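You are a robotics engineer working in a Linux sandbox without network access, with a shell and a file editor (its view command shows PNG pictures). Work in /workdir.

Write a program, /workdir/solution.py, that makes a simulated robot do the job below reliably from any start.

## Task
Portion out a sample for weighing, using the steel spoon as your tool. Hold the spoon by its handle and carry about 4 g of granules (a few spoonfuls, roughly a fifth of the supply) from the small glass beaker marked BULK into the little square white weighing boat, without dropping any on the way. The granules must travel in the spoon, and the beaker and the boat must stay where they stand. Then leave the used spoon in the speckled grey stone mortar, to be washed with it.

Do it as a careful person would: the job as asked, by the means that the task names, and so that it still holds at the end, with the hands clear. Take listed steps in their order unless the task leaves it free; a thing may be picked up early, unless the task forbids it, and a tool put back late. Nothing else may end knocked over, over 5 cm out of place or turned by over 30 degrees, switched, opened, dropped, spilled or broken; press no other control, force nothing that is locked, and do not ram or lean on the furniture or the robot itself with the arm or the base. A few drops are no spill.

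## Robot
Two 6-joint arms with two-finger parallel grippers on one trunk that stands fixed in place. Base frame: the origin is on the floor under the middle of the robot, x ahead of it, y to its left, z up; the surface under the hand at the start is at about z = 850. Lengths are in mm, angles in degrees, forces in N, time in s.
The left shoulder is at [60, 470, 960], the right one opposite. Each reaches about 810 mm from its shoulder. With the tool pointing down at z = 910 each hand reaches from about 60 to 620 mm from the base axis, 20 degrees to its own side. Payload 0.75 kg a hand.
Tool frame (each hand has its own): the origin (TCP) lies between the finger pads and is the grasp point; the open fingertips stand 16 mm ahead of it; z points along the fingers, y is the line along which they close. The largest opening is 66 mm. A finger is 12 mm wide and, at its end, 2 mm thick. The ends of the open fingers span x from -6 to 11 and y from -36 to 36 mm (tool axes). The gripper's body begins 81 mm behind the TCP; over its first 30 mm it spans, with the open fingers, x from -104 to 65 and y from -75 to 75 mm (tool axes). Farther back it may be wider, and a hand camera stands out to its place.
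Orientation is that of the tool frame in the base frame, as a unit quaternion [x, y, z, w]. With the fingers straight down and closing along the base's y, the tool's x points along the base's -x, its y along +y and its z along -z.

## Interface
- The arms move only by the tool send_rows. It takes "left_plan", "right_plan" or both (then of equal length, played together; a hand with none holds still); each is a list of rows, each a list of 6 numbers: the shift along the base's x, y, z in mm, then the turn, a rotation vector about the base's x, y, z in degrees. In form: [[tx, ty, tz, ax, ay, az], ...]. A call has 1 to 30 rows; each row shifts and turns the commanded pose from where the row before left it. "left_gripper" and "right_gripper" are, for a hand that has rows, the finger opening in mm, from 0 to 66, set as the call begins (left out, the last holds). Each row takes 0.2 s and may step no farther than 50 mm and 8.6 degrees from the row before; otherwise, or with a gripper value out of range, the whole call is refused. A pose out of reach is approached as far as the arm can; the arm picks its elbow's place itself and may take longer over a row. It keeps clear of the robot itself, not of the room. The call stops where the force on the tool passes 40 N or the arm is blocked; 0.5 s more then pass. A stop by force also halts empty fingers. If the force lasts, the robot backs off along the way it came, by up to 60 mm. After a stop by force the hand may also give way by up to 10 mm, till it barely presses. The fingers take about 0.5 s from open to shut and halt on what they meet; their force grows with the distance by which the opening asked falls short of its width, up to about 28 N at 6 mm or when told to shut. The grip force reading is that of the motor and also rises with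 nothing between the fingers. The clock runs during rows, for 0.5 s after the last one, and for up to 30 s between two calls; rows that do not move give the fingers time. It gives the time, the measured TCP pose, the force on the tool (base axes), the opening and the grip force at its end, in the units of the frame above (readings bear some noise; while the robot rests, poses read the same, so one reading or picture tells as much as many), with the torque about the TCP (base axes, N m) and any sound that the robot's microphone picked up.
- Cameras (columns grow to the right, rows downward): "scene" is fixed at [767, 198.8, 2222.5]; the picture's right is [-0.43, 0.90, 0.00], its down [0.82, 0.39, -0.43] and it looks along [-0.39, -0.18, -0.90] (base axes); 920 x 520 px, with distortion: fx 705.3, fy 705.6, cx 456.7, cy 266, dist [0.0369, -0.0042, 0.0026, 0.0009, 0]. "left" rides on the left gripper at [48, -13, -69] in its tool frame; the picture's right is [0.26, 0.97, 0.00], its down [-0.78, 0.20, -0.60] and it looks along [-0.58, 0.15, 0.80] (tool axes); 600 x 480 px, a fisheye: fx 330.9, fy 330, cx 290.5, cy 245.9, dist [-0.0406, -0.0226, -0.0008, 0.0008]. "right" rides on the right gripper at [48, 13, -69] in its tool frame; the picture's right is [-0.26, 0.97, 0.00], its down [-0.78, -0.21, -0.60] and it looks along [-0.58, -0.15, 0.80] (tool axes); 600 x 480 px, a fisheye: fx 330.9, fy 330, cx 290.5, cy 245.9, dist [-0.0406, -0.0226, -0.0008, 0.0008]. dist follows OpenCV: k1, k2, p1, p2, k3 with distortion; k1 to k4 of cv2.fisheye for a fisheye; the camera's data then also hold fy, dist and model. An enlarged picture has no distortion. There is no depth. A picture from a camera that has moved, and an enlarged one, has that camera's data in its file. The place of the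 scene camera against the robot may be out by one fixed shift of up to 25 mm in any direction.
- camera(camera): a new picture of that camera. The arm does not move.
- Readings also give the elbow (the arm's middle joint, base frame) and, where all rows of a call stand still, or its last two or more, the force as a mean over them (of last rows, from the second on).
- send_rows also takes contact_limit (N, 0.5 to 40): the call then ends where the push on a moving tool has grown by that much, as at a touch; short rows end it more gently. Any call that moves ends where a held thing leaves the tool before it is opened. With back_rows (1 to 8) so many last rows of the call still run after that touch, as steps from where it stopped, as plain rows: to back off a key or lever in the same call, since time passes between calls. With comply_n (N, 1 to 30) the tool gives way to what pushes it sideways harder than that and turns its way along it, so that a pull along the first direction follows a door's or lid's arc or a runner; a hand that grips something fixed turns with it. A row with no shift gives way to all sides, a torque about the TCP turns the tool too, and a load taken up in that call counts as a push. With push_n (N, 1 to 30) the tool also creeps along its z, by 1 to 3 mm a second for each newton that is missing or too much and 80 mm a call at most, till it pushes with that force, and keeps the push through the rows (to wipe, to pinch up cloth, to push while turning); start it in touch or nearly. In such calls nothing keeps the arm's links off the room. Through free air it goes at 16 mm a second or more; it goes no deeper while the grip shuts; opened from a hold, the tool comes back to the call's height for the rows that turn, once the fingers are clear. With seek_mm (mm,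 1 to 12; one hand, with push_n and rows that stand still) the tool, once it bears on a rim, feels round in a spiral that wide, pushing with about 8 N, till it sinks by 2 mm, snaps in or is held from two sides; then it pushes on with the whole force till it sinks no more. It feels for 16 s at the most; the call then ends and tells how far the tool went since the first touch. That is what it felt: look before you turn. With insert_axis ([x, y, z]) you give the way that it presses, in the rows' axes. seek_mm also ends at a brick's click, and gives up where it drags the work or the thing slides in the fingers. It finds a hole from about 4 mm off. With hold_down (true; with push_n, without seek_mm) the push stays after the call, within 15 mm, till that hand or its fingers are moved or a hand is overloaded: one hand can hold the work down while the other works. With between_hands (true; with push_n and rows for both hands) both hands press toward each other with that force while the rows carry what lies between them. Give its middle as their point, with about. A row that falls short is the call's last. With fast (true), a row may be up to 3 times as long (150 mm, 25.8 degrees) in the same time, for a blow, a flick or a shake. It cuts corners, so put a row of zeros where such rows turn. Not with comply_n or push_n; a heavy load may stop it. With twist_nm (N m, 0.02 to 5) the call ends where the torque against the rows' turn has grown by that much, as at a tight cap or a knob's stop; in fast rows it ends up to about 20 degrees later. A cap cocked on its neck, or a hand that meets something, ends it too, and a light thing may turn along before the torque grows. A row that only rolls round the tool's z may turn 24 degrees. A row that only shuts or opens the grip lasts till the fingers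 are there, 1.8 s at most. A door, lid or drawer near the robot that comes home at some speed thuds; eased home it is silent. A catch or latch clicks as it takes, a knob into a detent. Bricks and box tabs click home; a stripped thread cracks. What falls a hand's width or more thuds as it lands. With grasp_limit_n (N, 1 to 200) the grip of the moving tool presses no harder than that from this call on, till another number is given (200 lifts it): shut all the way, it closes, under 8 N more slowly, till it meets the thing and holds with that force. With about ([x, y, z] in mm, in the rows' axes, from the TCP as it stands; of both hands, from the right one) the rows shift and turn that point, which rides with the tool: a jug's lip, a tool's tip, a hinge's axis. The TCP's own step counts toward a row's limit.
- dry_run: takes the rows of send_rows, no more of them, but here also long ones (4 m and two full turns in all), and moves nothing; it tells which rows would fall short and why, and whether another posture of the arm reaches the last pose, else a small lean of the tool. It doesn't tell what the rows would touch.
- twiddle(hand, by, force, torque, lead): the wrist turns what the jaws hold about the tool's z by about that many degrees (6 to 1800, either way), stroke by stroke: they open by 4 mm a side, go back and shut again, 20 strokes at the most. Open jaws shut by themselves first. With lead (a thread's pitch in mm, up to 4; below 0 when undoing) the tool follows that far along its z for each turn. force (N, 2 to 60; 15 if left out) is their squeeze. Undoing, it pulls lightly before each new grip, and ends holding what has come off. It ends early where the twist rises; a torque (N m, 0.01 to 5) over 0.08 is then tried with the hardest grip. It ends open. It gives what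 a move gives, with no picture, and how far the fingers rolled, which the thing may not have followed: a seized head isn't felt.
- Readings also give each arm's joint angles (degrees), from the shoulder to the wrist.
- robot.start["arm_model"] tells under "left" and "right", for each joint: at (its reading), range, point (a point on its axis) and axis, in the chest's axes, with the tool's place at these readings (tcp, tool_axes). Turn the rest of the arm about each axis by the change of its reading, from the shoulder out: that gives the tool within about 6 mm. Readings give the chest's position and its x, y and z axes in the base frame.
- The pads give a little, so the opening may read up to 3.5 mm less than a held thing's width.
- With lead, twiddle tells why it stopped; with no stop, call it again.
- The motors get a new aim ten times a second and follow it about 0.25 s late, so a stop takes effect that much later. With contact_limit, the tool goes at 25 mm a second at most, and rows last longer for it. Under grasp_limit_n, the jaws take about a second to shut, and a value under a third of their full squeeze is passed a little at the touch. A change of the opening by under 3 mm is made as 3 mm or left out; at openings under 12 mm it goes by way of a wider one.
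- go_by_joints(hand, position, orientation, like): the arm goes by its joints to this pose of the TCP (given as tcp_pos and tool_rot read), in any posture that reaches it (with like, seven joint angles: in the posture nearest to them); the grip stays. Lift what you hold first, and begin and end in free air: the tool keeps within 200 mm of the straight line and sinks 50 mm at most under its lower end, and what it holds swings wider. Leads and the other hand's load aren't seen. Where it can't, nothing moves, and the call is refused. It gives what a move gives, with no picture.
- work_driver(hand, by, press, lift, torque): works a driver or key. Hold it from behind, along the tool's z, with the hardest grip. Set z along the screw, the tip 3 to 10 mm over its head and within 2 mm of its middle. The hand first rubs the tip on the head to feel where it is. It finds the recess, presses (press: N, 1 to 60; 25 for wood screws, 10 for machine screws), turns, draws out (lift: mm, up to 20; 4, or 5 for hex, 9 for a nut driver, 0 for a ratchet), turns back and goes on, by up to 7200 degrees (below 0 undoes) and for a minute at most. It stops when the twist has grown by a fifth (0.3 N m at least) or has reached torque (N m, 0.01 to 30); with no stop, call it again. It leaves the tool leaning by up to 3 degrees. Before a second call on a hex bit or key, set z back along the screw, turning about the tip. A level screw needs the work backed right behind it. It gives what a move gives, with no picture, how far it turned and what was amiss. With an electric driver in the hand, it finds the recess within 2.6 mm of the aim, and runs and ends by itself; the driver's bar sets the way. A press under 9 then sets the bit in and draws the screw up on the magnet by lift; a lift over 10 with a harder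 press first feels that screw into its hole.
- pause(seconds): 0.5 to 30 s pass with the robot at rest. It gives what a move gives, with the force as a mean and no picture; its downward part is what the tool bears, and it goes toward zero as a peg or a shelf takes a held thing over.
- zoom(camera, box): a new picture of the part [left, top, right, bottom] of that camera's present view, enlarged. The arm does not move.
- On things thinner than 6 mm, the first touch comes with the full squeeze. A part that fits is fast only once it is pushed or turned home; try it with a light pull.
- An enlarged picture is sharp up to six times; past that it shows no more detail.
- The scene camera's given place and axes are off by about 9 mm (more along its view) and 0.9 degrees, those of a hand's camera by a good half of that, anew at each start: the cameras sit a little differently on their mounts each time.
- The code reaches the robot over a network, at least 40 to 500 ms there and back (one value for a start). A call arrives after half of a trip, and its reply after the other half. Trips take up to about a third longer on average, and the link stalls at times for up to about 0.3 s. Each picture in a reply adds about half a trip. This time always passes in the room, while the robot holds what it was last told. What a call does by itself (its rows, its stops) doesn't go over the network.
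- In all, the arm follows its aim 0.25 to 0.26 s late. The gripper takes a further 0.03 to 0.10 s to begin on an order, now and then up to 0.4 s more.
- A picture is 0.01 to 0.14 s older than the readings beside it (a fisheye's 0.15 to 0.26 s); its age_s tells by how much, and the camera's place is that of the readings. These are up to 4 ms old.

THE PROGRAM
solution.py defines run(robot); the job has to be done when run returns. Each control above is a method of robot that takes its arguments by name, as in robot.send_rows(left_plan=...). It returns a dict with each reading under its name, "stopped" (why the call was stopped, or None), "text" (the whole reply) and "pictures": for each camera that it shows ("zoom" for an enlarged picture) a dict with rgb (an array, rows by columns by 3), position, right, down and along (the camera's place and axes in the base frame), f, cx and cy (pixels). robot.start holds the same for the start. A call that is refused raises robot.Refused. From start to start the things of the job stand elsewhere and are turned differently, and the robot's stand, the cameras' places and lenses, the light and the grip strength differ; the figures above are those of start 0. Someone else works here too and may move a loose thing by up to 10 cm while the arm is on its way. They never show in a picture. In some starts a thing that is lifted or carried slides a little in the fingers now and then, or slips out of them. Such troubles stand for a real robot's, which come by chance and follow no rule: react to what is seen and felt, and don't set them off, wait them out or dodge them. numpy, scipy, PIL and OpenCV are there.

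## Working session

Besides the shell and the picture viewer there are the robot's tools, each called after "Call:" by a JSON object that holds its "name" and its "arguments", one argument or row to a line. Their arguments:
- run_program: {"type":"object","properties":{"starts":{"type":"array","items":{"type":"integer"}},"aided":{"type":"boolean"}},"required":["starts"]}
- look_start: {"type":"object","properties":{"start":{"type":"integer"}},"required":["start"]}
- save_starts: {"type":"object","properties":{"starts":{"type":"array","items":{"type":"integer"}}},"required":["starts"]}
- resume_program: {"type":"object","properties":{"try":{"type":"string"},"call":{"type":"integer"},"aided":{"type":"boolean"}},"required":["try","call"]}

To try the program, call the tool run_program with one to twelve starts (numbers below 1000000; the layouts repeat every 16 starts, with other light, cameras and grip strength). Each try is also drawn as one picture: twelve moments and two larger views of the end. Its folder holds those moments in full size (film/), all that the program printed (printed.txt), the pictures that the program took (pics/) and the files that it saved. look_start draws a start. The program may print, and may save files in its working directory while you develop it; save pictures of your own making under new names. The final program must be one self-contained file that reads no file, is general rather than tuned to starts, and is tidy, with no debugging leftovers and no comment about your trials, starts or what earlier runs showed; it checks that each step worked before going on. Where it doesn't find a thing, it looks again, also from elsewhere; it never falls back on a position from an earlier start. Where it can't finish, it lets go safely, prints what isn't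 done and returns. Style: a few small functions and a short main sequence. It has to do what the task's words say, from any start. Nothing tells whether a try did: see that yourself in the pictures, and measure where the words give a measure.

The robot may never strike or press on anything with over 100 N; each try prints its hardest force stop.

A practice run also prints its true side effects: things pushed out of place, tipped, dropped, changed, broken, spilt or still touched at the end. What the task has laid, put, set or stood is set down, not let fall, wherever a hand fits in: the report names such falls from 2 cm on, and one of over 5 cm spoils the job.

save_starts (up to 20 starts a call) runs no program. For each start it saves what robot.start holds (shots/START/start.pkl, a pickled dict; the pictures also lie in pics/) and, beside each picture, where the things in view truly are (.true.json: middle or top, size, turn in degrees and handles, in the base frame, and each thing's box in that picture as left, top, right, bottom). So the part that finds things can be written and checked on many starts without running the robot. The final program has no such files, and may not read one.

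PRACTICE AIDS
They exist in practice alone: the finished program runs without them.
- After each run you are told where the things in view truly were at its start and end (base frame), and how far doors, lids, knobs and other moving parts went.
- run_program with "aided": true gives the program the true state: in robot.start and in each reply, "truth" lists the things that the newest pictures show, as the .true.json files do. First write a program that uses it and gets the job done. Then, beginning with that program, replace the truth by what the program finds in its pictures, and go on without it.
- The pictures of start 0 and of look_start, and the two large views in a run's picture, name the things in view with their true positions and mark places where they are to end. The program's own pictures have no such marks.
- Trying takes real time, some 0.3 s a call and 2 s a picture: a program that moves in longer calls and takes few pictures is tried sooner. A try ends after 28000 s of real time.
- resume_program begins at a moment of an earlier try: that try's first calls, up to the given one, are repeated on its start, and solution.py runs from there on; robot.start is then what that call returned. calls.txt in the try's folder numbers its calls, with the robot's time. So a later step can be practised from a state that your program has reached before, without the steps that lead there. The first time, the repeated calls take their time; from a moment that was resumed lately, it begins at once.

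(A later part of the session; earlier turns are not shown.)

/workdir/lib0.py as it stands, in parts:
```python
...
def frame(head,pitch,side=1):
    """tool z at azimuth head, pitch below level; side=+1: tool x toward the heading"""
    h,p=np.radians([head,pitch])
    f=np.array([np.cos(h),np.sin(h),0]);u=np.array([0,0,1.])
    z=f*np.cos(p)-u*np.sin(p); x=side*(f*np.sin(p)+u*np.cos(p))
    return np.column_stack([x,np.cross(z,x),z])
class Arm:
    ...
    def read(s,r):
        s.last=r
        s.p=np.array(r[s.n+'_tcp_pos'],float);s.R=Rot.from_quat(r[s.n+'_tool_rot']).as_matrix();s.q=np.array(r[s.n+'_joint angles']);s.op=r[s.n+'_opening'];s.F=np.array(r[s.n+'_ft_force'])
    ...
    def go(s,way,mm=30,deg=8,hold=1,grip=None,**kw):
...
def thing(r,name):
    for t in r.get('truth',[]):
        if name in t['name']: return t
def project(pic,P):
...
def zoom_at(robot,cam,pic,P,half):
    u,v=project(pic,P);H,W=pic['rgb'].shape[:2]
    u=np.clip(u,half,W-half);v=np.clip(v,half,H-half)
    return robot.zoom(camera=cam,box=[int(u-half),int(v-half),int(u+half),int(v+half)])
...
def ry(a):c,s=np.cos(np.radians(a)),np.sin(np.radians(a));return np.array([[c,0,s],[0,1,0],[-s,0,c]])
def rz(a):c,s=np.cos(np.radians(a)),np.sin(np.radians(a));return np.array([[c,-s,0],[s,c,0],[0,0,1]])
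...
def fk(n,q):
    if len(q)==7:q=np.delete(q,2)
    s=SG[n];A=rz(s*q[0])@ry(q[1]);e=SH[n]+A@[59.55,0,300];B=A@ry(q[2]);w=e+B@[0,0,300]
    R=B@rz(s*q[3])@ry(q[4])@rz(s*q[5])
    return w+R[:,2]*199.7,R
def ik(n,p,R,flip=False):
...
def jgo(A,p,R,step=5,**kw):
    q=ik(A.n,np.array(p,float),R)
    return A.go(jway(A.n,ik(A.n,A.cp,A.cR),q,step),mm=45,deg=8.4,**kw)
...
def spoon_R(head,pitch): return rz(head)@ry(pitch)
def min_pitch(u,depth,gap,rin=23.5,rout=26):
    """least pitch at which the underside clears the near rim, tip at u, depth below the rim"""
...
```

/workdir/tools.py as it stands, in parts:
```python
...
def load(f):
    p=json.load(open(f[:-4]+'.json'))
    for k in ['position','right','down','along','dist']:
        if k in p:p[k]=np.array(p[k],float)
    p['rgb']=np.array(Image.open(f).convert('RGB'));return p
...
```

```bash
cd /workdir && cat > t2.py <<'E'
exec(open('tools.py').read())
from scipy.optimize import least_squares
np.set_printoptions(precision=2)
def RV(v):return Rot.from_rotvec(v,degrees=True).as_matrix()
def grav(q):
    def U(q):
        A=rz(q[0])@ry(q[1]);e=A@[59.55,0,300];B=A@ry(q[2]);w=e+B@[0,0,300];R=B@rz(q[3])@ry(q[4])@rz(q[5])
        return (.8*e[2]/2+.9*(e[2]+w[2])/2+.9*(w[2]+R[2,2]*80))*9.81e-3
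    return np.array([-(U(q+d)-U(q-d))/np.radians(2) for d in np.eye(6)])
for s in (10,5,6):
    log=pickle.load(open(f'runs/011_start{s}/log.pkl','rb'))
    Q=np.array([ik('right',e['p'],e['R']) for e in log]);G=np.array([grav(q) for q in Q])
    def err(a): 
        C=np.array([ik('right',e['cp']+a[:3],e['cR']@RV(a[3:6])) for e in log]);return C,Q-C
    def f(a):
        C,E=err(a);d=np.diff(C,axis=0)
        return np.r_[(E[1:]-(-a[6:12]*np.sign(d)+a[12:18]*G[1:]))[::1][1::2].ravel(),a*.01]
    r=least_squares(f,np.zeros(18));a=r.x
    print(s,'dp',a[:3],'dR',a[3:6],'db',a[6:12],'g',a[12:18],'rms',np.sqrt((r.fun[:-18].reshape(-1,6)**2).mean(0)))
    if s==10:
        C,E=err(a)
        for i in range(1,24):print((C[i]-C[i-1]).round(1),E[i],(G[i]*a[12:18]).round(1))
E
python3 t2.py | awk '{gsub(/ +/," ");print}' | head -60
```

```text
10 dp [-0.31 -1.07 4.86] dR [-0.72 -0.72 -0.12] db [0.14 1.08 0.38 0.21 0.31 0.1 ] g [-0. 0.14 0.15 0.39 -0.68 0. ] rms [0.1 0.16 0.34 0.15 0.19 0.16]
[ 0. -0.2 -2. 0.1 2.2 -0.4] [ 0.03 0.55 0.55 -0.14 0.11 0.54] [ 0. 1.1 0.6 0. -0.1 -0. ]
[-10.9 27.3 -43.1 17.2 34.3 14.9] [ 0.24 0.26 0.85 -0.22 -0.13 -0.01] [ 0. 1.3 0.6 -0. 0.1 -0. ]
[ 0. 1.9 -6. 0.2 4. 0.6] [ 0.22 0.47 0.53 -0.23 -0.01 -0.04] [ 0. 1.3 0.6 -0. 0.1 -0. ]
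[ 13.3 -25.1 45. -21.5 -33.1 11.9] [-0.08 2.16 0.34 0.19 0.2 0.02] [ 0. 1.1 0.6 0.1 -0. -0. ]
[ 0. -0.1 -2.2 0.1 2.2 -0.5] [-0.14 2.16 0.86 0.27 -0.25 0.18] [ 0. 1.1 0.6 0.1 -0. -0. ]
[ 10. -19.4 40.9 -27.4 -36.1 7.1] [-0.27 1.9 0.05 0.35 0.25 0.07] [ 0. 0.8 0.6 0.1 -0.1 -0. ]
[-0. -0.8 -1.4 1.3 1.7 -1.9] [-0.13 1.74 0.79 0.16 -0.08 0.24] [ 0. 0.8 0.6 0.1 -0.1 -0. ]
[-24.9 32.1 -55.9 49.3 48.6 4.9] [ 0.25 -0.02 1.26 -0.42 -0.56 -0.09] [ 0. 1.2 0.6 -0. 0. -0. ]
[ 0. 0.3 -2.8 0.1 2.5 0.4] [ 0.24 0.15 1.02 -0.28 -0.29 0.14] [ 0. 1.2 0.6 -0. 0. -0. ]
[ 16. -6.3 12.1 -24.5 -9.2 14.6] [ 0.04 2.54 -0.22 0.2 0.52 0.07] [ 0. 1.2 0.6 0.1 0. -0. ]
[ 0. 0.1 -2.4 -0. 2.3 -0.6] [ 0.04 2.31 0.73 0.19 -0.04 0.46] [ 0. 1.2 0.6 0.1 0. -0. ]
[ 14.8 -12.5 32.7 -27.2 -23. 4.6] [-0.07 2.24 -0.26 0.6 0.5 0.15] [ 0. 1. 0.6 0.2 0. -0. ]
[-0. -0.6 -1.4 0.5 1.6 -1.5] [0.04 2.14 0.61 0.28 0.03 0.22] [ 0. 1. 0.6 0.2 0. -0. ]
[-30.9 10.3 -23.6 51.7 15.6 6. ] [ 0.15 0.18 0.8 -0.38 -0.2 -0.31] [ 0. 1.1 0.6 -0. 0. -0. ]
[-0. -0. -2.2 -0. 2.2 0.4] [ 0.16 0.38 0.78 -0.31 -0.26 0.01] [ 0. 1.1 0.6 -0. 0. -0. ]
[ 31. 7. 0.8 -48.5 3.9 7.8] [-0.19 0.2 0.51 0.35 -0.1 -0.1 ] [ 0. 1.2 0.6 0.2 0.1 -0. ]
[ 0. -0.3 -1.8 -0.1 1.6 -1.3] [-0.16 0.59 0.77 0.4 -0.07 0.41] [ 0. 1.2 0.6 0.2 0.1 -0. ]
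[-15.2 3.3 -14.1 24.9 6.5 7.5] [ 0.23 0.36 0.7 -0.33 -0.23 -0.1 ] [ 0. 1.2 0.6 0.1 0.1 -0. ]
[ 0. 0.4 -3.1 -0.1 2.6 -0.6] [ 0.23 0.49 0.57 -0.21 -0.06 0.3 ] [ 0. 1.2 0.6 0.1 0.1 -0. ]
[-13.3 -18.2 32.5 22.1 -26.7 17.6] [ 0.18 2.26 -0.06 -0.14 0.36 -0.11] [ 0. 1. 0.6 -0. -0. -0. ]
[-0. -0.2 -2. -0.1 2.2 0.3] [ 0.14 2.12 0.91 -0.02 -0.24 0.04] [ 0. 1. 0.6 -0. -0. -0. ]
[ 11.5 28.3 -46.2 -17.9 35.6 9.7] [-0.2 -0.06 1.34 0.48 -0.46 0.13] [ 0. 1.3 0.6 0. 0.1 -0. ]
[ 0. 2.2 -6.5 -0.4 4.3 -0.8] [-0.17 -0.49 2.1 0.41 -0.86 0.39] [ 0. 1.3 0.6 0. 0.1 -0. ]
5 dp [-1.19 -1.13 4.57] dR [-0.62 -0.7 -0.06] db [0.12 1.01 0.49 0.06 0.2 0.07] g [-0. 0.22 0.05 0.65 0.64 0. ] rms [0.06 0.37 0.17 0.14 0.17 0.18]
6 dp [-1.43 -2. 6.74] dR [-0.85 -0.57 -0.1 ] db [0.2 1.03 0.41 0.14 0.17 0.03] g [-0. 0.19 0.06 0.82 0.45 0. ] rms [0.11 0.29 0.26 0.13 0.18 0.13]
```

```bash
cd /workdir && ls runs/011_start10/pics | grep right.png | tr '\n' ' '; python3 mont.py v/a.png 3 600 runs/011_start10/pics/0{04,12,28}_right.png runs/011_start5/pics/0{04,20,28}_right.png 2>&1 | tail -1; cat mont.py
```

```text
000_right.png 005_right.png 008_right.png 010_right.png 013_right.png 015_right.png 018_right.png 020_right.png 023_right.png 025_right.png 028_right.png 030_right.png 033_right.png 035_right.png 038_right.png 040_right.png 043_right.png 045_right.png 048_right.png 050_right.png 053_right.png 055_right.png 058_right.png 060_right.png 063_right.png 065_right.png 068_right.png 071_right.png 073_right.png 076_right.png 078_right.png 081_right.png 083_right.png 086_right.png 088_right.png 091_right.png 093_right.png 095_right.png 098_right.png 100_right.png 102_right.png 105_right.png 107_right.png 109_right.png 112_right.png 114_right.png 116_right.png 119_right.png 121_right.png FileNotFoundError: [Errno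 2] No such file or directory: 'runs/011_start10/pics/004_right.png'
import sys
from PIL import Image, ImageDraw
def mont(files,out,cols=3,w=600):
    ims=[Image.open(f).convert('RGB') for f in files]
    ims=[i.resize((w,int(i.height*w/i.width)),Image.LANCZOS) for i in ims]
    h=max(i.height for i in ims); rows=(len(ims)+cols-1)//cols
    M=Image.new('RGB',(cols*w,rows*h))
    for k,i in enumerate(ims):
        ImageDraw.Draw(i).text((3,3),files[k].split('/')[-1],fill=(255,255,0))
        M.paste(i,((k%cols)*w,(k//cols)*h))
    M.save(out)
if __name__=='__main__':
    mont(sys.argv[4:],sys.argv[1],int(sys.argv[2]),int(sys.argv[3]))
```

```bash
cd /workdir && python3 mont.py v/a.png 2 700 runs/011_start10/pics/0{05,43}_right.png $(ls runs/011_start5/pics/*right.png | sed -n '4p;16p')
```

```text
(no output)
```

View /workdir/v/a.png

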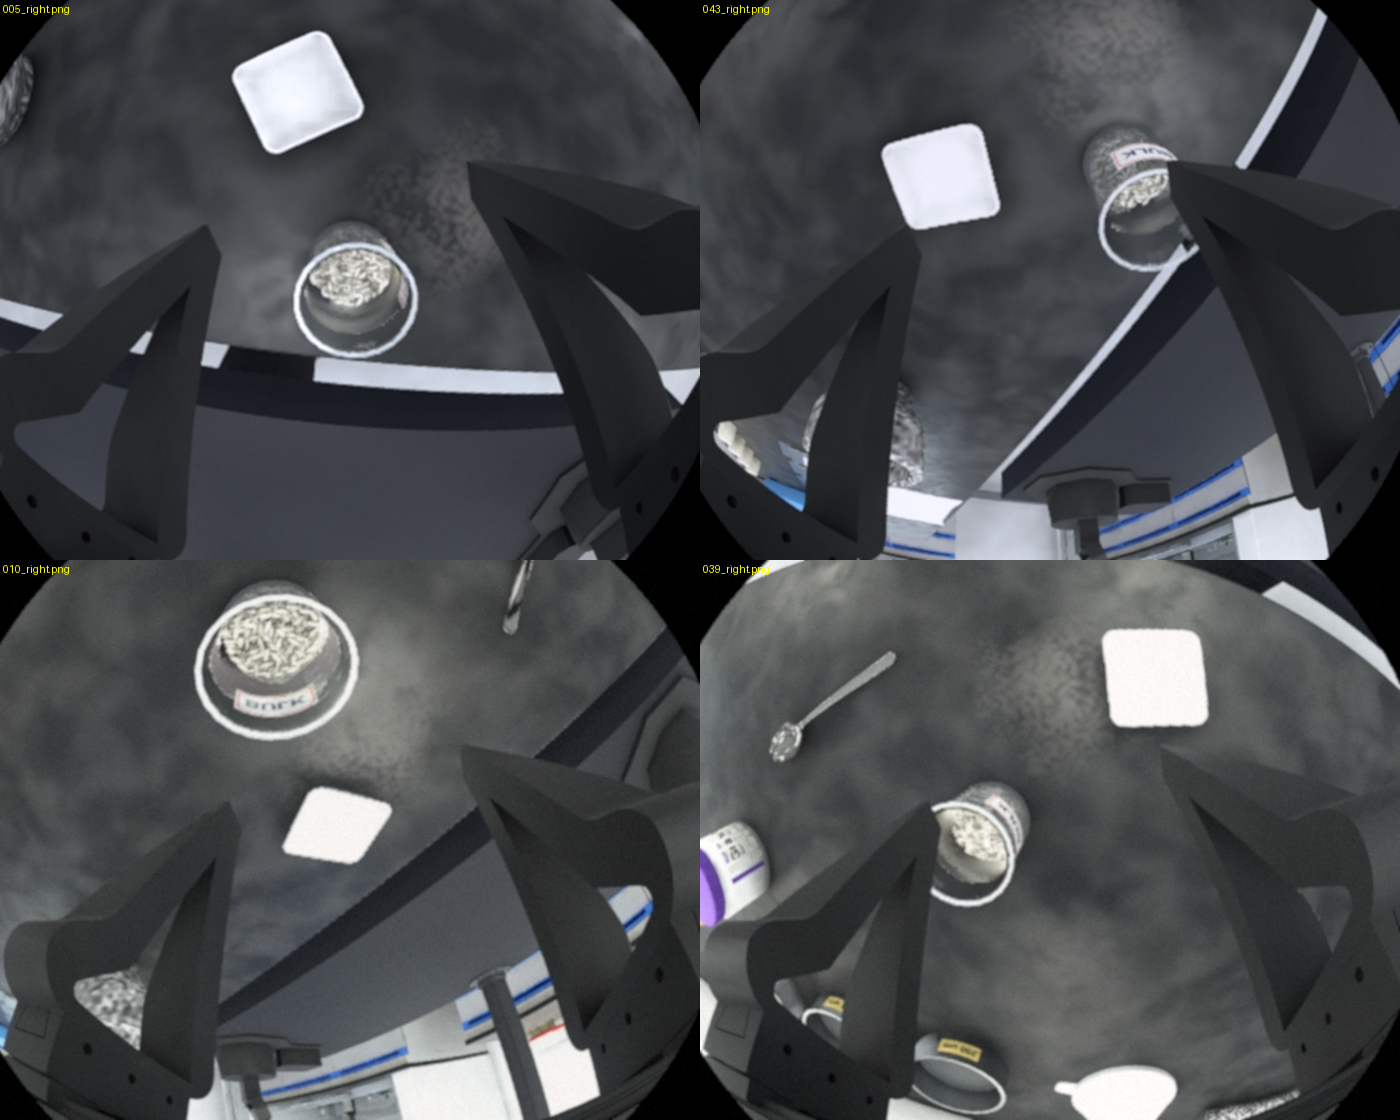

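```bash
cd /workdir && cat > t3.py <<'E'
exec(open('tools.py').read());exec(open('vis0.py').read())
out=pickle.load(open('cal2.pkl','rb'))
np.set_printoptions(precision=2)
def RV(v):return Rot.from_rotvec(v,degrees=True).as_matrix()
def pred(e,a):
    p=e['pic'];R=e['R'];t=e['p'];C=np.c_[p['right'],p['down'],p['along']]
    cam=R.T@(p['position']-t)+a[3:6];Cl=RV(a[6:9])@R.T@C
    t,R=fk('right',ik('right',t,R)+a[9:15]);t=t+a[:3]
    return t+R@cam,R@Cl
for s,log in out.items():
    log=[e for e in log if e['ok']]
    def f(a):
        r=[]
        for e in log:
            c,C=pred(e,a)
            r.append(np.r_[((e['L']-c)@C-(e['L']-e['m']['position'])@e['C']).ravel(),Rot.from_matrix(C@e['C'].T).as_rotvec(degrees=True)*2])
        return np.r_[np.concatenate(r),a[:3]/30,a[3:6]/4,a[6:9]/.4,a[9:]/10]
    r=least_squares(f,np.zeros(15),loss='soft_l1',max_nfev=20);F=r.fun[:-15].reshape(-1,9)
    print(s,len(log),'rms',(np.sqrt((F**2).mean(0))/[1,1,1,1,1,1,2,2,2]).round(1),'t',r.x[:3].round(1),'cam',r.x[3:9].round(1),'dq',r.x[9:].round(2))
    e=log[0];p=e['pic'];print('   nominal',e['R'].T@(p['position']-e['p']),(e['R'].T@np.c_[p['right'],p['down'],p['along']]).round(3).T.tolist())
E
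python3 t3.py; cat runs/009_start10/printed.txt | head -40
```

```text
10 45 rms [0.2 0.2 0.3 0.2 0.2 0.3 0.2 0.1 0.1] t [-3.9  5.6  0.7] cam [-6.3 -1.6  0.4  0.1 -0.3  0. ] dq [ 1.4   0.28  0.01 -4.92 -0.42  0.25]
   nominal [ 48.71  13.97 -68.95] [[-0.256, 0.967, 0.001], [-0.775, -0.205, -0.597], [-0.577, -0.153, 0.802]]
6 52 rms [1.  0.4 1.8 1.2 0.3 1.9 0.3 0.3 0.1] t [4.5 4.7 1.2] cam [-0.5  2.5  2.2 -0.1  0.1 -0. ] dq [ 0.91  0.24 -0.02 -3.24  1.63 -1.92]
   nominal [ 48.08  14.26 -69.49] [[-0.257, 0.966, -0.003], [-0.776, -0.208, -0.596], [-0.577, -0.151, 0.803]]
5 30 rms [0.2 0.2 0.4 0.1 0.2 0.3 0.2 0.1 0.1] t [11.1  1.4 -1.5] cam [ 3.8 -1.2 -8.   0.1 -0.3  0. ] dq [ 0.11  0.12 -0.82 -0.68  4.4   5.32]
   nominal [ 47.04  13.6  -69.33] [[-0.255, 0.967, -0.001], [-0.774, -0.205, -0.599], [-0.579, -0.152, 0.801]]
L t 8.7 p [373.8  54.3 932.4] err [-1.2  4.3  7.4] [ 0.1  1.6 -0.6] q [ 39.7  25.5   0.   88.1  45.   57.9 -87.4] F [ 2.  -0.3  6. ] op 65.9
15 t 15.4 p [ 386.4 -301.9  881.5] err [-2.  -0.6  6.5] [-0.7 -0.8 -0. ] q [ 10.2  17.    0.  110.5  35.6  67.7  54.7] F [2.8 0.4 5.1] op 44.1
down t 17.4 p [ 386.3 -302.1  877.8] err [-2.1 -0.8  5.8] [-0.7 -0.8 -0. ] q [ 10.2  17.4   0.  110.8  35.8  67.2  54.3] F [3.6 1.1 5.8] op 44.1
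down t 18.6 p [ 386.5 -302.4  874.2] err [-1.9 -1.1  5.2] [-0.6 -0.7 -0.1] q [ 10.1  17.9   0.  110.9  35.9  66.8  53.9] F [2.8 0.6 5.4] op 44.1
down t 20.0 p [ 386.8 -302.3  873.5] err [-1.6 -1.   7.5] [-0.4 -0.8  0.1] q [ 10.   18.    0.  111.   36.2  66.6  53.3] F [ 1.6 -0.8 10. ] op 43.7
down t 21.3 p [ 387.1 -302.2  873.4] err [-1.3 -0.9 10.4] [-0.2 -0.9 -0.1] q [  9.9  18.    0.  111.   36.4  66.6  53.2] F [ 0.1 -3.7 15.5] op 42.9
down t 22.6 p [ 387.5 -302.5  873.2] err [-0.9 -1.2 13.2] [ 0.2 -1.2  0.2] q [  9.8  18.    0.  111.2  36.7  66.4  52.5] F [ 0.4 -4.2 21.8] op 42.5
shut t 24.2 p [ 388.  -302.2  873.3] err [-0.4 -0.9  9.3] [ 0.2 -1.1 -0.2] q [  9.8  18.    0.  111.2  36.9  66.3  52.6] F [ 1.  -2.7 14.9] op 40.6
{'name': 'sampling spoon', 'centre': [373.0, -271.0, 857.0], 'size': [140.0, 29.0, 14.0], 'yaw': 117.0, 'tilt': 0, 'foot_top_z': [850.0, 864.0], 'handles': [[382.0, -288.0, 857.0]]}
shut t 26.3 p [ 388.9 -302.   873.6] err [ 0.5 -0.7  9.6] [ 0.1 -1.  -0.9] q [  9.8  18.    0.  111.2  36.9  66.1  53.4] F [ 0.2 -1.1 13.7] op 2.0
{'name': 'sampling spoon', 'centre': [367.0, -274.0, 860.0], 'size': [140.0, 29.0, 14.0], 'yaw': 110.0, 'tilt': 89, 'foot_top_z': [840.0, 881.0], 'handles': [[374.0, -292.0, 859.0]]}
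Traceback (most recent call last):
  File "solution.py", line 132, in run
    grasp(robot,R)
    ~~~~~^^^^^^^^^
  File "solution.py", line 115, in grasp
    assert R.op>5
           ^^^^^^
AssertionError
```

```bash
cd /workdir && cat > lib1.py <<'E'
SAG=np.array([0,.16,.12,.5,.3,0]);BAND=np.array([.15,1.05,.45,.2,.25,.15])
def gravity(q):
    def U(q):
        A=rz(q[0])@ry(q[1]);e=A@[59.55,0,300];B=A@ry(q[2]);w=e+B@[0,0,300];R=B@rz(q[3])@ry(q[4])
        return (.8*e[2]/2+.9*(e[2]+w[2])/2+.9*(w[2]+R[2,2]*80))*9.81e-3
    return np.array([-(U(q+d)-U(q-d))/np.radians(2) for d in np.eye(6)])
class Soft:
    def __init__(s,robot,name,dq=np.zeros(6),t=np.zeros(3)):
        s.r=robot;s.n=name;s.dq=np.array(dq,float);s.t=np.array(t,float);s.read(robot.start)
        s.bias=np.zeros((2,6));s.sign=np.zeros(6);s.log=[]
        r=robot.go_by_joints(hand=name,position=list(s.rp),orientation=list(Rot.from_matrix(s.rR).as_quat()))
        s.cp,s.cR=s.rp,s.rR;s.read(r);s.goal=s.q.copy()
    def read(s,r):
        s.last=r
        s.rp=np.array(r[s.n+'_tcp_pos'],float);s.rR=Rot.from_quat(r[s.n+'_tool_rot']).as_matrix()
        s.q=ik(s.n,s.rp,s.rR)+s.dq;s.p,s.R=fk(s.n,s.q);s.p=s.p+s.t;s.op=r[s.n+'_opening'];s.F=np.array(r[s.n+'_ft_force'])
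    def ik(s,p,R):return ik(s.n,np.asarray(p,float)-s.t,R)
    def play(s,Q,hold=0,grip=None,learn=.7,**kw):
        rows=[];p,R=s.cp,s.cR;at=s.q.copy();q0=s.q.copy()
        for q in Q:
            d=q-at;mv=np.abs(d)>.06;s.sign=np.where(mv,np.sign(d),s.sign);at=np.where(mv,q,at)
            c=q-s.dq-SAG*gravity(q)+BAND*s.sign+np.where(s.sign>0,s.bias[1],s.bias[0])
            p1,R1=fk(s.n,c);w=Rot.from_matrix(R1@R.T).as_rotvec(degrees=True);d=p1-p
            n=int(max(np.linalg.norm(d)/49,np.linalg.norm(w)/8.5))+1
            rows+=[[float(a) for a in np.r_[d,w]/n]]*n;p,R=p1,R1
        rows+=[[0.]*6]*hold
        if grip is not None: kw[s.n+'_gripper']=grip
        for i in range(0,len(rows),30):
            r=s.r.send_rows(**{s.n+'_plan':rows[i:i+30]},**kw);s.read(r)
            if r['stopped']:
                print('STOP',r['stopped']);s.cp,s.cR=s.rp,s.rR;return r
        s.cp,s.cR=p,R;s.goal=Q[-1];e=s.q-s.goal
        s.log.append(dict(t=r['t'],c=c+s.dq,q=s.q,goal=s.goal,sign=s.sign.copy(),F=s.F))
        for j in range(6):
            s.bias[int(s.sign[j]>0),j]-=learn*np.clip(e[j],-1,1)
        return r
    def line(s,way,mm=20,deg=6,**kw):
        Q=[];p,R=fk(s.n,s.goal);p=p+s.t
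        for p1,R1 in way:
            w=Rot.from_matrix(R1@R.T).as_rotvec();d=np.asarray(p1)-p
            n=int(max(np.linalg.norm(d)/mm,np.degrees(np.linalg.norm(w))/deg))+1
            Q+=[s.ik(p+d*k/n,Rot.from_rotvec(w*k/n).as_matrix()@R) for k in range(1,n+1)];p,R=np.asarray(p1,float),R1
        return s.play(Q,**kw)
    def swing(s,p,R,step=5,**kw):
        q=s.ik(p,R);n=int(np.abs(q-s.goal).max()/step)+1
        return s.play([s.goal+(q-s.goal)*k/n for k in range(1,n+1)],**kw)
    def err(s):
        p,R=fk(s.n,s.goal);return s.p-s.t-p,Rot.from_matrix(s.R@R.T).as_rotvec(degrees=True)
    def show(s,tag=''):print(tag,'t',s.last['t'],'p',s.p,'err',*s.err(),'F',s.F,'op',s.op)
E
cat > exp4.py <<'E'
def spoon_truth(robot):
    r=robot.camera(camera='right');sp=thing(r,'spoon')
    yaw=sp['yaw'];d=np.array([np.cos(np.radians(yaw)),np.sin(np.radians(yaw)),0])
    return np.array(sp['centre']),d,yaw
def grasp(robot,R,pitch=55,back=27):
    while True:
        c,d,yaw=spoon_truth(robot)
        G=frame(yaw,pitch);g=c-d*(back+7); g[2]=865
        R.swing(g+[0,0,100],G);R.show('over')
        R.line([(g+[0,0,10],G)],grip=30);R.show('10')
        R.line([(g+[0,0,6],G)]);R.show('6')
        c2,_,_=spoon_truth(robot)
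        if np.linalg.norm(c2-c)<5: break
        R.line([(g+[0,0,100],G)])
    for z in np.arange(4,-8,-2):
        R.line([(g+[0,0,z],G)],learn=0);R.show('down')
        if R.err()[0][2]>2:break
    g[2]=R.p[2]+.5
    R.line([(g,G)],learn=0,grip=12);R.show('12')
    r=R.line([(g,G)],grip=0,hold=4,learn=0);R.show('shut');print(thing(r,'spoon'))
    assert R.op>5
    sp=thing(r,'spoon');S=spoon_R(sp['yaw'],0);tip=np.array(sp['centre'])+S@[70,0,2.3]
    R.tip=R.R.T@(tip-R.p);R.S=R.R.T@S;print('tip',R.tip)
    r=R.line([(g+[0,0,130],G)],mm=15);R.show('lift');print(thing(r,'spoon'))
def tool(R,tip,head,pitch):
    T=spoon_R(head,pitch)@R.S.T
    return tip-T@R.tip,T
def true_tip(r):
    s=thing(r,'spoon');S=spoon_R(s['yaw'],s['tilt'])
    return np.array(s['centre'])+S@[70,0,2.3],s['yaw'],s['tilt']
def run(robot):
    R=Soft(robot,'right',[1.4,.28,0,-4.92,-.42,.25],[-3.9,5.6,.7]);L=Arm(robot,'left')
    b=np.array(thing(robot.start,'beaker')['centre']);bo=np.array(thing(robot.start,'boat')['centre']);m=np.array(thing(robot.start,'mortar')['centre'])
    print(b,bo,m)
    jgo(L,[375,70,1020],frame(-105,50,-1));L.go([([375,50,925],frame(-105,50,-1))]);L.show('L')
    grasp(robot,R)
    head=-20;f=rz(head)[:,0]
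    def at(u,z):return np.array([b[0],b[1],z])+f*u
    R.swing(*tool(R,at(-7,945),head,78))
    def step(u,z,pitch):
        r=R.line([tool(R,at(u,z),head,pitch)],mm=4,deg=3,learn=.7 if z>880 else 0)
        t,y,tl=true_tip(r);e=t-at(u,z)
        print('u,z,p',u,z,pitch,'e',rz(-head)@e,'model',rz(-head)@(R.p+R.R@R.tip-at(u,z)),y,tl,'bk',thing(r,'beaker')['centre'],thing(r,'beaker')['tilt'],'t',r['t'])
    step(-7,945,78)
    for z in [935,905,885,872,864,858]:step(-7,z,78)
    pic=robot.camera(camera='left')['pictures']['left'];box=project(pic,b);print(box)
    def shot():zoom_at(robot,'left',pic,b,90)
    shot()
    for u,z in [(0,857),(6,857),(12,857),(16,858),(19,860),(20,864),(21,870),(21,878),(21,886),(21,894),(21,902),(21,910),(21,918),(21,926),(21,938)]:
        step(u,z,min(78,min_pitch(u,922-z,2)))
        if z in(860,870,886,902,938):shot()
        if z in(860,886,938):robot.camera(camera='right')
    pickle.dump(R.log,open('log.pkl','wb'))
E
cat lib0.py lib1.py exp4.py > solution.py
```

```text
(no output)
```

Call:
{"name": "run_program", "arguments": {
  "starts": [10],
  "aided": true
}}

```text
start 10: the program ran to its end; ended at 96 s after 56 calls; force stops 0; side effects: scoop is still touched; picture: runs/012_start10/film.png
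truly, at the start (base frame, mm): sampling spoon middle [373.0, -271.0, 857.0], turned 117.0 degrees; beaker middle [320.0, -94.0, 886.0], turned 47.0 degrees; weighing boat middle [420.0, -50.0, 858.0], turned -59.0 degrees; mortar middle [440.0, 225.0, 895.0], turned -55.0 degrees; granulate jar cap middle [548.0, -450.0, 927.0], turned -96.0 degrees; granulate jar middle [548.0, -450.0, 891.0], turned -96.0 degrees
truly, at the end (base frame, mm): sampling spoon middle [277.0, -80.0, 929.0], turned -27.0 degrees; beaker middle [331.0, -104.0, 890.0], turned 43.0 degrees; weighing boat middle [420.0, -50.0, 858.0], turned -59.0 degrees; mortar middle [440.0, 225.0, 895.0], turned -55.0 degrees; funnel middle [728.0, 127.0, 912.0], turned -90.0 degrees; test sieve middle [728.0, -43.0, 867.0], turned -90.0 degrees; test sieve middle [728.0, -173.0, 867.0], turned -90.0 degrees
op 6.2
{'name': 'sampling spoon', 'centre': [444.0, -253.0, 984.0], 'size': [140.0, 29.0, 14.0], 'yaw': 96.0, 'tilt': 16, 'foot_top_z': [973.0, 995.0], 'handles': [[446.0, -272.0, 984.0]]}
u,z,p -7 945 78 e [ 1.  1. -2.] model [ 0.8 -0.   0.4] -21.0 78 bk [320.0, -94.0, 886.0] 0 t 52.3
u,z,p -7 935 78 e [ 0.6  1.6 -3. ] model [ 0.8  0.4 -0.2] -22.0 78 bk [320.0, -94.0, 886.0] 0 t 54.0
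u,z,p -7 905 78 e [-0.3  1.6 -2. ] model [-0.5  0.9  0.2] -21.0 78 bk [320.0, -94.0, 886.0] 0 t 56.6
u,z,p -7 885 78 e [-0.2  0.7 -3.3] model [-0.6  0.2 -1. ] -22.0 79 bk [320.0, -94.0, 886.0] 0 t 58.8
u,z,p -7 872 78 e [ 2.3 -0.2 -2. ] model [ 1.7 -1.1  0.7] -23.0 78 bk [320.0, -94.0, 886.0] 0 t 60.8
u,z,p -7 864 78 e [ 1.   0.7 -2. ] model [ 0.3 -0.4  0.8] -22.0 78 bk [320.0, -94.0, 886.0] 0 t 62.5
u,z,p -7 858 78 e [ 1.   0.7 -1. ] model [0.2 0.1 1.5] -22.0 78 bk [320.0, -94.0, 886.0] 0 t 64.1
[246.  233.5]
u,z,p 0 857 72.5 e [-24.9   0.7  -7.9] model [-0.9 -0.4 -1.6] -35.0 95 bk [319.0, -94.0, 887.0] 1 t 67.2
u,z,p 6 857 68.5 e [-28.4  -0.3  -8. ] model [-1.4 -0.3 -0.8] -33.0 94 bk [319.0, -94.0, 887.0] 1 t 68.6
u,z,p 12 857 64.5 e [-35.7   0.3 -10. ] model [-3.  -0.   0.2] -32.0 94 bk [318.0, -94.0, 887.0] 3 t 70.0
u,z,p 16 858 61.5 e [-39.4  -0.7 -12. ] model [-2.8 -0.3  1. ] -32.0 94 bk [318.0, -94.0, 887.0] 4 t 71.3
u,z,p 19 860 58.5 e [-43.7  -0.1 -14. ] model [-2.8  0.1  1.2] -32.0 94 bk [317.0, -94.0, 888.0] 5 t 72.8
u,z,p 20 864 56.0 e [-45.6  -0.5 -18. ] model [-2.1  0.3 -0.7] -31.0 94 bk [317.0, -94.0, 888.0] 6 t 75.6
u,z,p 21 870 52.0 e [-49.8  -0.5 -23. ] model [-1.7 -0.7 -1.8] -31.0 94 bk [315.0, -95.0, 889.0] 8 t 77.2
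u,z,p 21 878 46.5 e [-51.7  -0.9 -29. ] model [-0.6 -0.6 -2.9] -30.0 93 bk [314.0, -95.0, 890.0] 11 t 79.7
u,z,p 21 886 40.5 e [-55.9  -0.9 -34. ] model [-1.1 -0.3 -2.2] -29.0 92 bk [315.0, -95.0, 891.0] 13 t 81.2
u,z,p 21 894 33.0 e [-57.9  -1.2 -40. ] model [ 0.4 -0.1 -0.2] -28.0 91 bk [317.0, -96.0, 891.0] 17 t 84.7
u,z,p 21 902 25.5 e [-62.3  -0.7 -47. ] model [-0.6  0.4  0.8] -27.0 91 bk [318.0, -96.0, 892.0] 18 t 86.4
u,z,p 21 910 18.5 e [-63.3  -0.5 -55. ] model [-0.2 -0.   1.2] -27.0 90 bk [321.0, -97.0, 892.0] 19 t 89.0
u,z,p 21 918 10.5 e [-62.7  -2.  -63.9] model [ 0.4 -0.9  1.1] -27.0 89 bk [324.0, -99.0, 892.0] 19 t 90.8
u,z,p 21 926 3.0 e [-62.4  -2.5 -73.9] model [ 0.  -0.1  0.3] -27.0 88 bk [327.0, -100.0, 892.0] 19 t 92.5
u,z,p 21 938 0.0 e [-61.1  -3.1 -78.9] model [ 1.  -1.1 -1.3] -27.0 88 bk [331.0, -104.0, 890.0] 11 t 94.0
```

```bash
cd /workdir && head -34 runs/012_start10/printed.txt | cut -c1-220; ls runs/012_start10/pics/*.png | tr '\n' ' '; python3 mont.py v/a.png 3 500 $(ls runs/012_start10/pics/*zoom*.png | head -6)
```

```text
[320. -94. 886.] [420. -50. 858.] [440. 225. 895.]
L t 9.9 p [373.3  54.9 932.3] err [-1.7  4.9  7.3] [ 0.   1.4 -0.5] q [ 39.7  25.3   0.   88.6  45.2  57.5 -87.8] F [ 2.4 -1.7  6.1] op 65.9
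over t 14.6 p [ 388.1 -301.2  963.9] err [-0.4  0.1 -1.1] [-0.   0.   0.2] F [1.4 0.  5.3] op 65.9
10 t 16.8 p [ 388.4 -301.7  876.5] err [-0.  -0.4  1.5] [-0.   0.3 -0. ] F [3.7 0.4 5.5] op 30.0
6 t 18.0 p [ 388.  -301.2  870.2] err [-0.4  0.1 -0.8] [ 0.2  0.  -0.1] F [ 2.8 -1.4  5.7] op 30.0
over t 23.3 p [ 449.7 -287.9  963.9] err [ 2.4 -0.3 -1.1] [-0.2 -0.1  0.1] F [-13.4  -1.6  -0.5] op 30.0
10 t 25.4 p [ 449.2 -288.   877.1] err [ 1.9 -0.5  2.1] [ 0.  -0.7  0. ] F [1.7 0.1 5.7] op 30.0
6 t 26.7 p [ 447.5 -287.4  871.8] err [0.2 0.2 0.8] [ 0.3 -0.1 -0.3] F [ 3.8 -0.1  5.6] op 30.0
down t 28.7 p [ 446.  -288.   867.6] err [-1.4 -0.4 -1.4] [-0.2  0.4  0. ] F [-11.3  -2.5   2.6] op 30.0
down t 30.0 p [ 446.  -287.7  866.2] err [-1.3 -0.1 -0.8] [-0.1  0.5 -0. ] F [-12.1  -2.8   1.8] op 30.0
down t 31.3 p [ 446.7 -287.5  864.5] err [-0.6  0.  -0.5] [-0.2  0.3  0.2] F [-8.7 -3.2  4.6] op 29.6
down t 32.6 p [ 447.4 -287.1  864.3] err [0.1 0.5 1.3] [ 0.1  0.  -0.1] F [ 4.3 -0.3  9.6] op 30.0
down t 34.0 p [ 447.4 -287.1  864.3] err [0.1 0.5 3.3] [ 0.3  0.1 -0.2] F [ 3.9 -1.   9.5] op 30.0
12 t 35.8 p [ 446.5 -288.3  864.4] err [-0.8 -0.7 -0.3] [-0.3  0.3 -0.2] F [ 0.5 -0.2 -7.3] op 12.1
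shut t 37.8 p [ 447.9 -288.6  864.9] err [ 0.6 -1.   0.1] [-0.3 -0.1 -0. ] F [ 7.4  0.6 -0.5] op 6.2
{'name': 'sampling spoon', 'centre': [445.0, -254.0, 858.0], 'size': [140.0, 29.0, 14.0], 'yaw': 96.0, 'tilt': 16, 'foot_top_z': [846.0, 869.0], 'handles': [[447.0, -273.0, 857.0]]}
tip [83.4  6.1 63.2]
lift t 40.7 p [ 446.7 -288.8  991.1] err [-0.6 -1.2 -3.6] [-0.1  0.4 -0.1] F [-0.4  1.  -8.7] op 6.2
{'name': 'sampling spoon', 'centre': [444.0, -253.0, 984.0], 'size': [140.0, 29.0, 14.0], 'yaw': 96.0, 'tilt': 16, 'foot_top_z': [973.0, 995.0], 'handles': [[446.0, -272.0, 984.0]]}
u,z,p -7 945 78 e [ 1.  1. -2.] model [ 0.8 -0.   0.4] -21.0 78 bk [320.0, -94.0, 886.0] 0 t 52.3
u,z,p -7 935 78 e [ 0.6  1.6 -3. ] model [ 0.8  0.4 -0.2] -22.0 78 bk [320.0, -94.0, 886.0] 0 t 54.0
u,z,p -7 905 78 e [-0.3  1.6 -2. ] model [-0.5  0.9  0.2] -21.0 78 bk [320.0, -94.0, 886.0] 0 t 56.6
u,z,p -7 885 78 e [-0.2  0.7 -3.3] model [-0.6  0.2 -1. ] -22.0 79 bk [320.0, -94.0, 886.0] 0 t 58.8
u,z,p -7 872 78 e [ 2.3 -0.2 -2. ] model [ 1.7 -1.1  0.7] -23.0 78 bk [320.0, -94.0, 886.0] 0 t 60.8
u,z,p -7 864 78 e [ 1.   0.7 -2. ] model [ 0.3 -0.4  0.8] -22.0 78 bk [320.0, -94.0, 886.0] 0 t 62.5
u,z,p -7 858 78 e [ 1.   0.7 -1. ] model [0.2 0.1 1.5] -22.0 78 bk [320.0, -94.0, 886.0] 0 t 64.1
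[246.  233.5]
u,z,p 0 857 72.5 e [-24.9   0.7  -7.9] model [-0.9 -0.4 -1.6] -35.0 95 bk [319.0, -94.0, 887.0] 1 t 67.2
u,z,p 6 857 68.5 e [-28.4  -0.3  -8. ] model [-1.4 -0.3 -0.8] -33.0 94 bk [319.0, -94.0, 887.0] 1 t 68.6
u,z,p 12 857 64.5 e [-35.7   0.3 -10. ] model [-3.  -0.   0.2] -32.0 94 bk [318.0, -94.0, 887.0] 3 t 70.0
u,z,p 16 858 61.5 e [-39.4  -0.7 -12. ] model [-2.8 -0.3  1. ] -32.0 94 bk [318.0, -94.0, 887.0] 4 t 71.3
u,z,p 19 860 58.5 e [-43.7  -0.1 -14. ] model [-2.8  0.1  1.2] -32.0 94 bk [317.0, -94.0, 888.0] 5 t 72.8
u,z,p 20 864 56.0 e [-45.6  -0.5 -18. ] model [-2.1  0.3 -0.7] -31.0 94 bk [317.0, -94.0, 888.0] 6 t 75.6
u,z,p 21 870 52.0 e [-49.8  -0.5 -23. ] model [-1.7 -0.7 -1.8] -31.0 94 bk [315.0, -95.0, 889.0] 8 t 77.2
runs/012_start10/pics/000_left.png runs/012_start10/pics/000_right.png runs/012_start10/pics/000_scene.png runs/012_start10/pics/005_right.png runs/012_start10/pics/010_right.png runs/012_start10/pics/013_right.png runs/012_start10/pics/018_right.png runs/012_start10/pics/041_left.png runs/012_start10/pics/042_zoom.png runs/012_start10/pics/050_zoom.png runs/012_start10/pics/051_right.png runs/012_start10/pics/054_zoom.png runs/012_start10/pics/058_zoom.png runs/012_start10/pics/059_right.png runs/012_start10/pics/063_zoom.png runs/012_start10/pics/069_zoom.png runs/012_start10/pics/070_right.png 
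```

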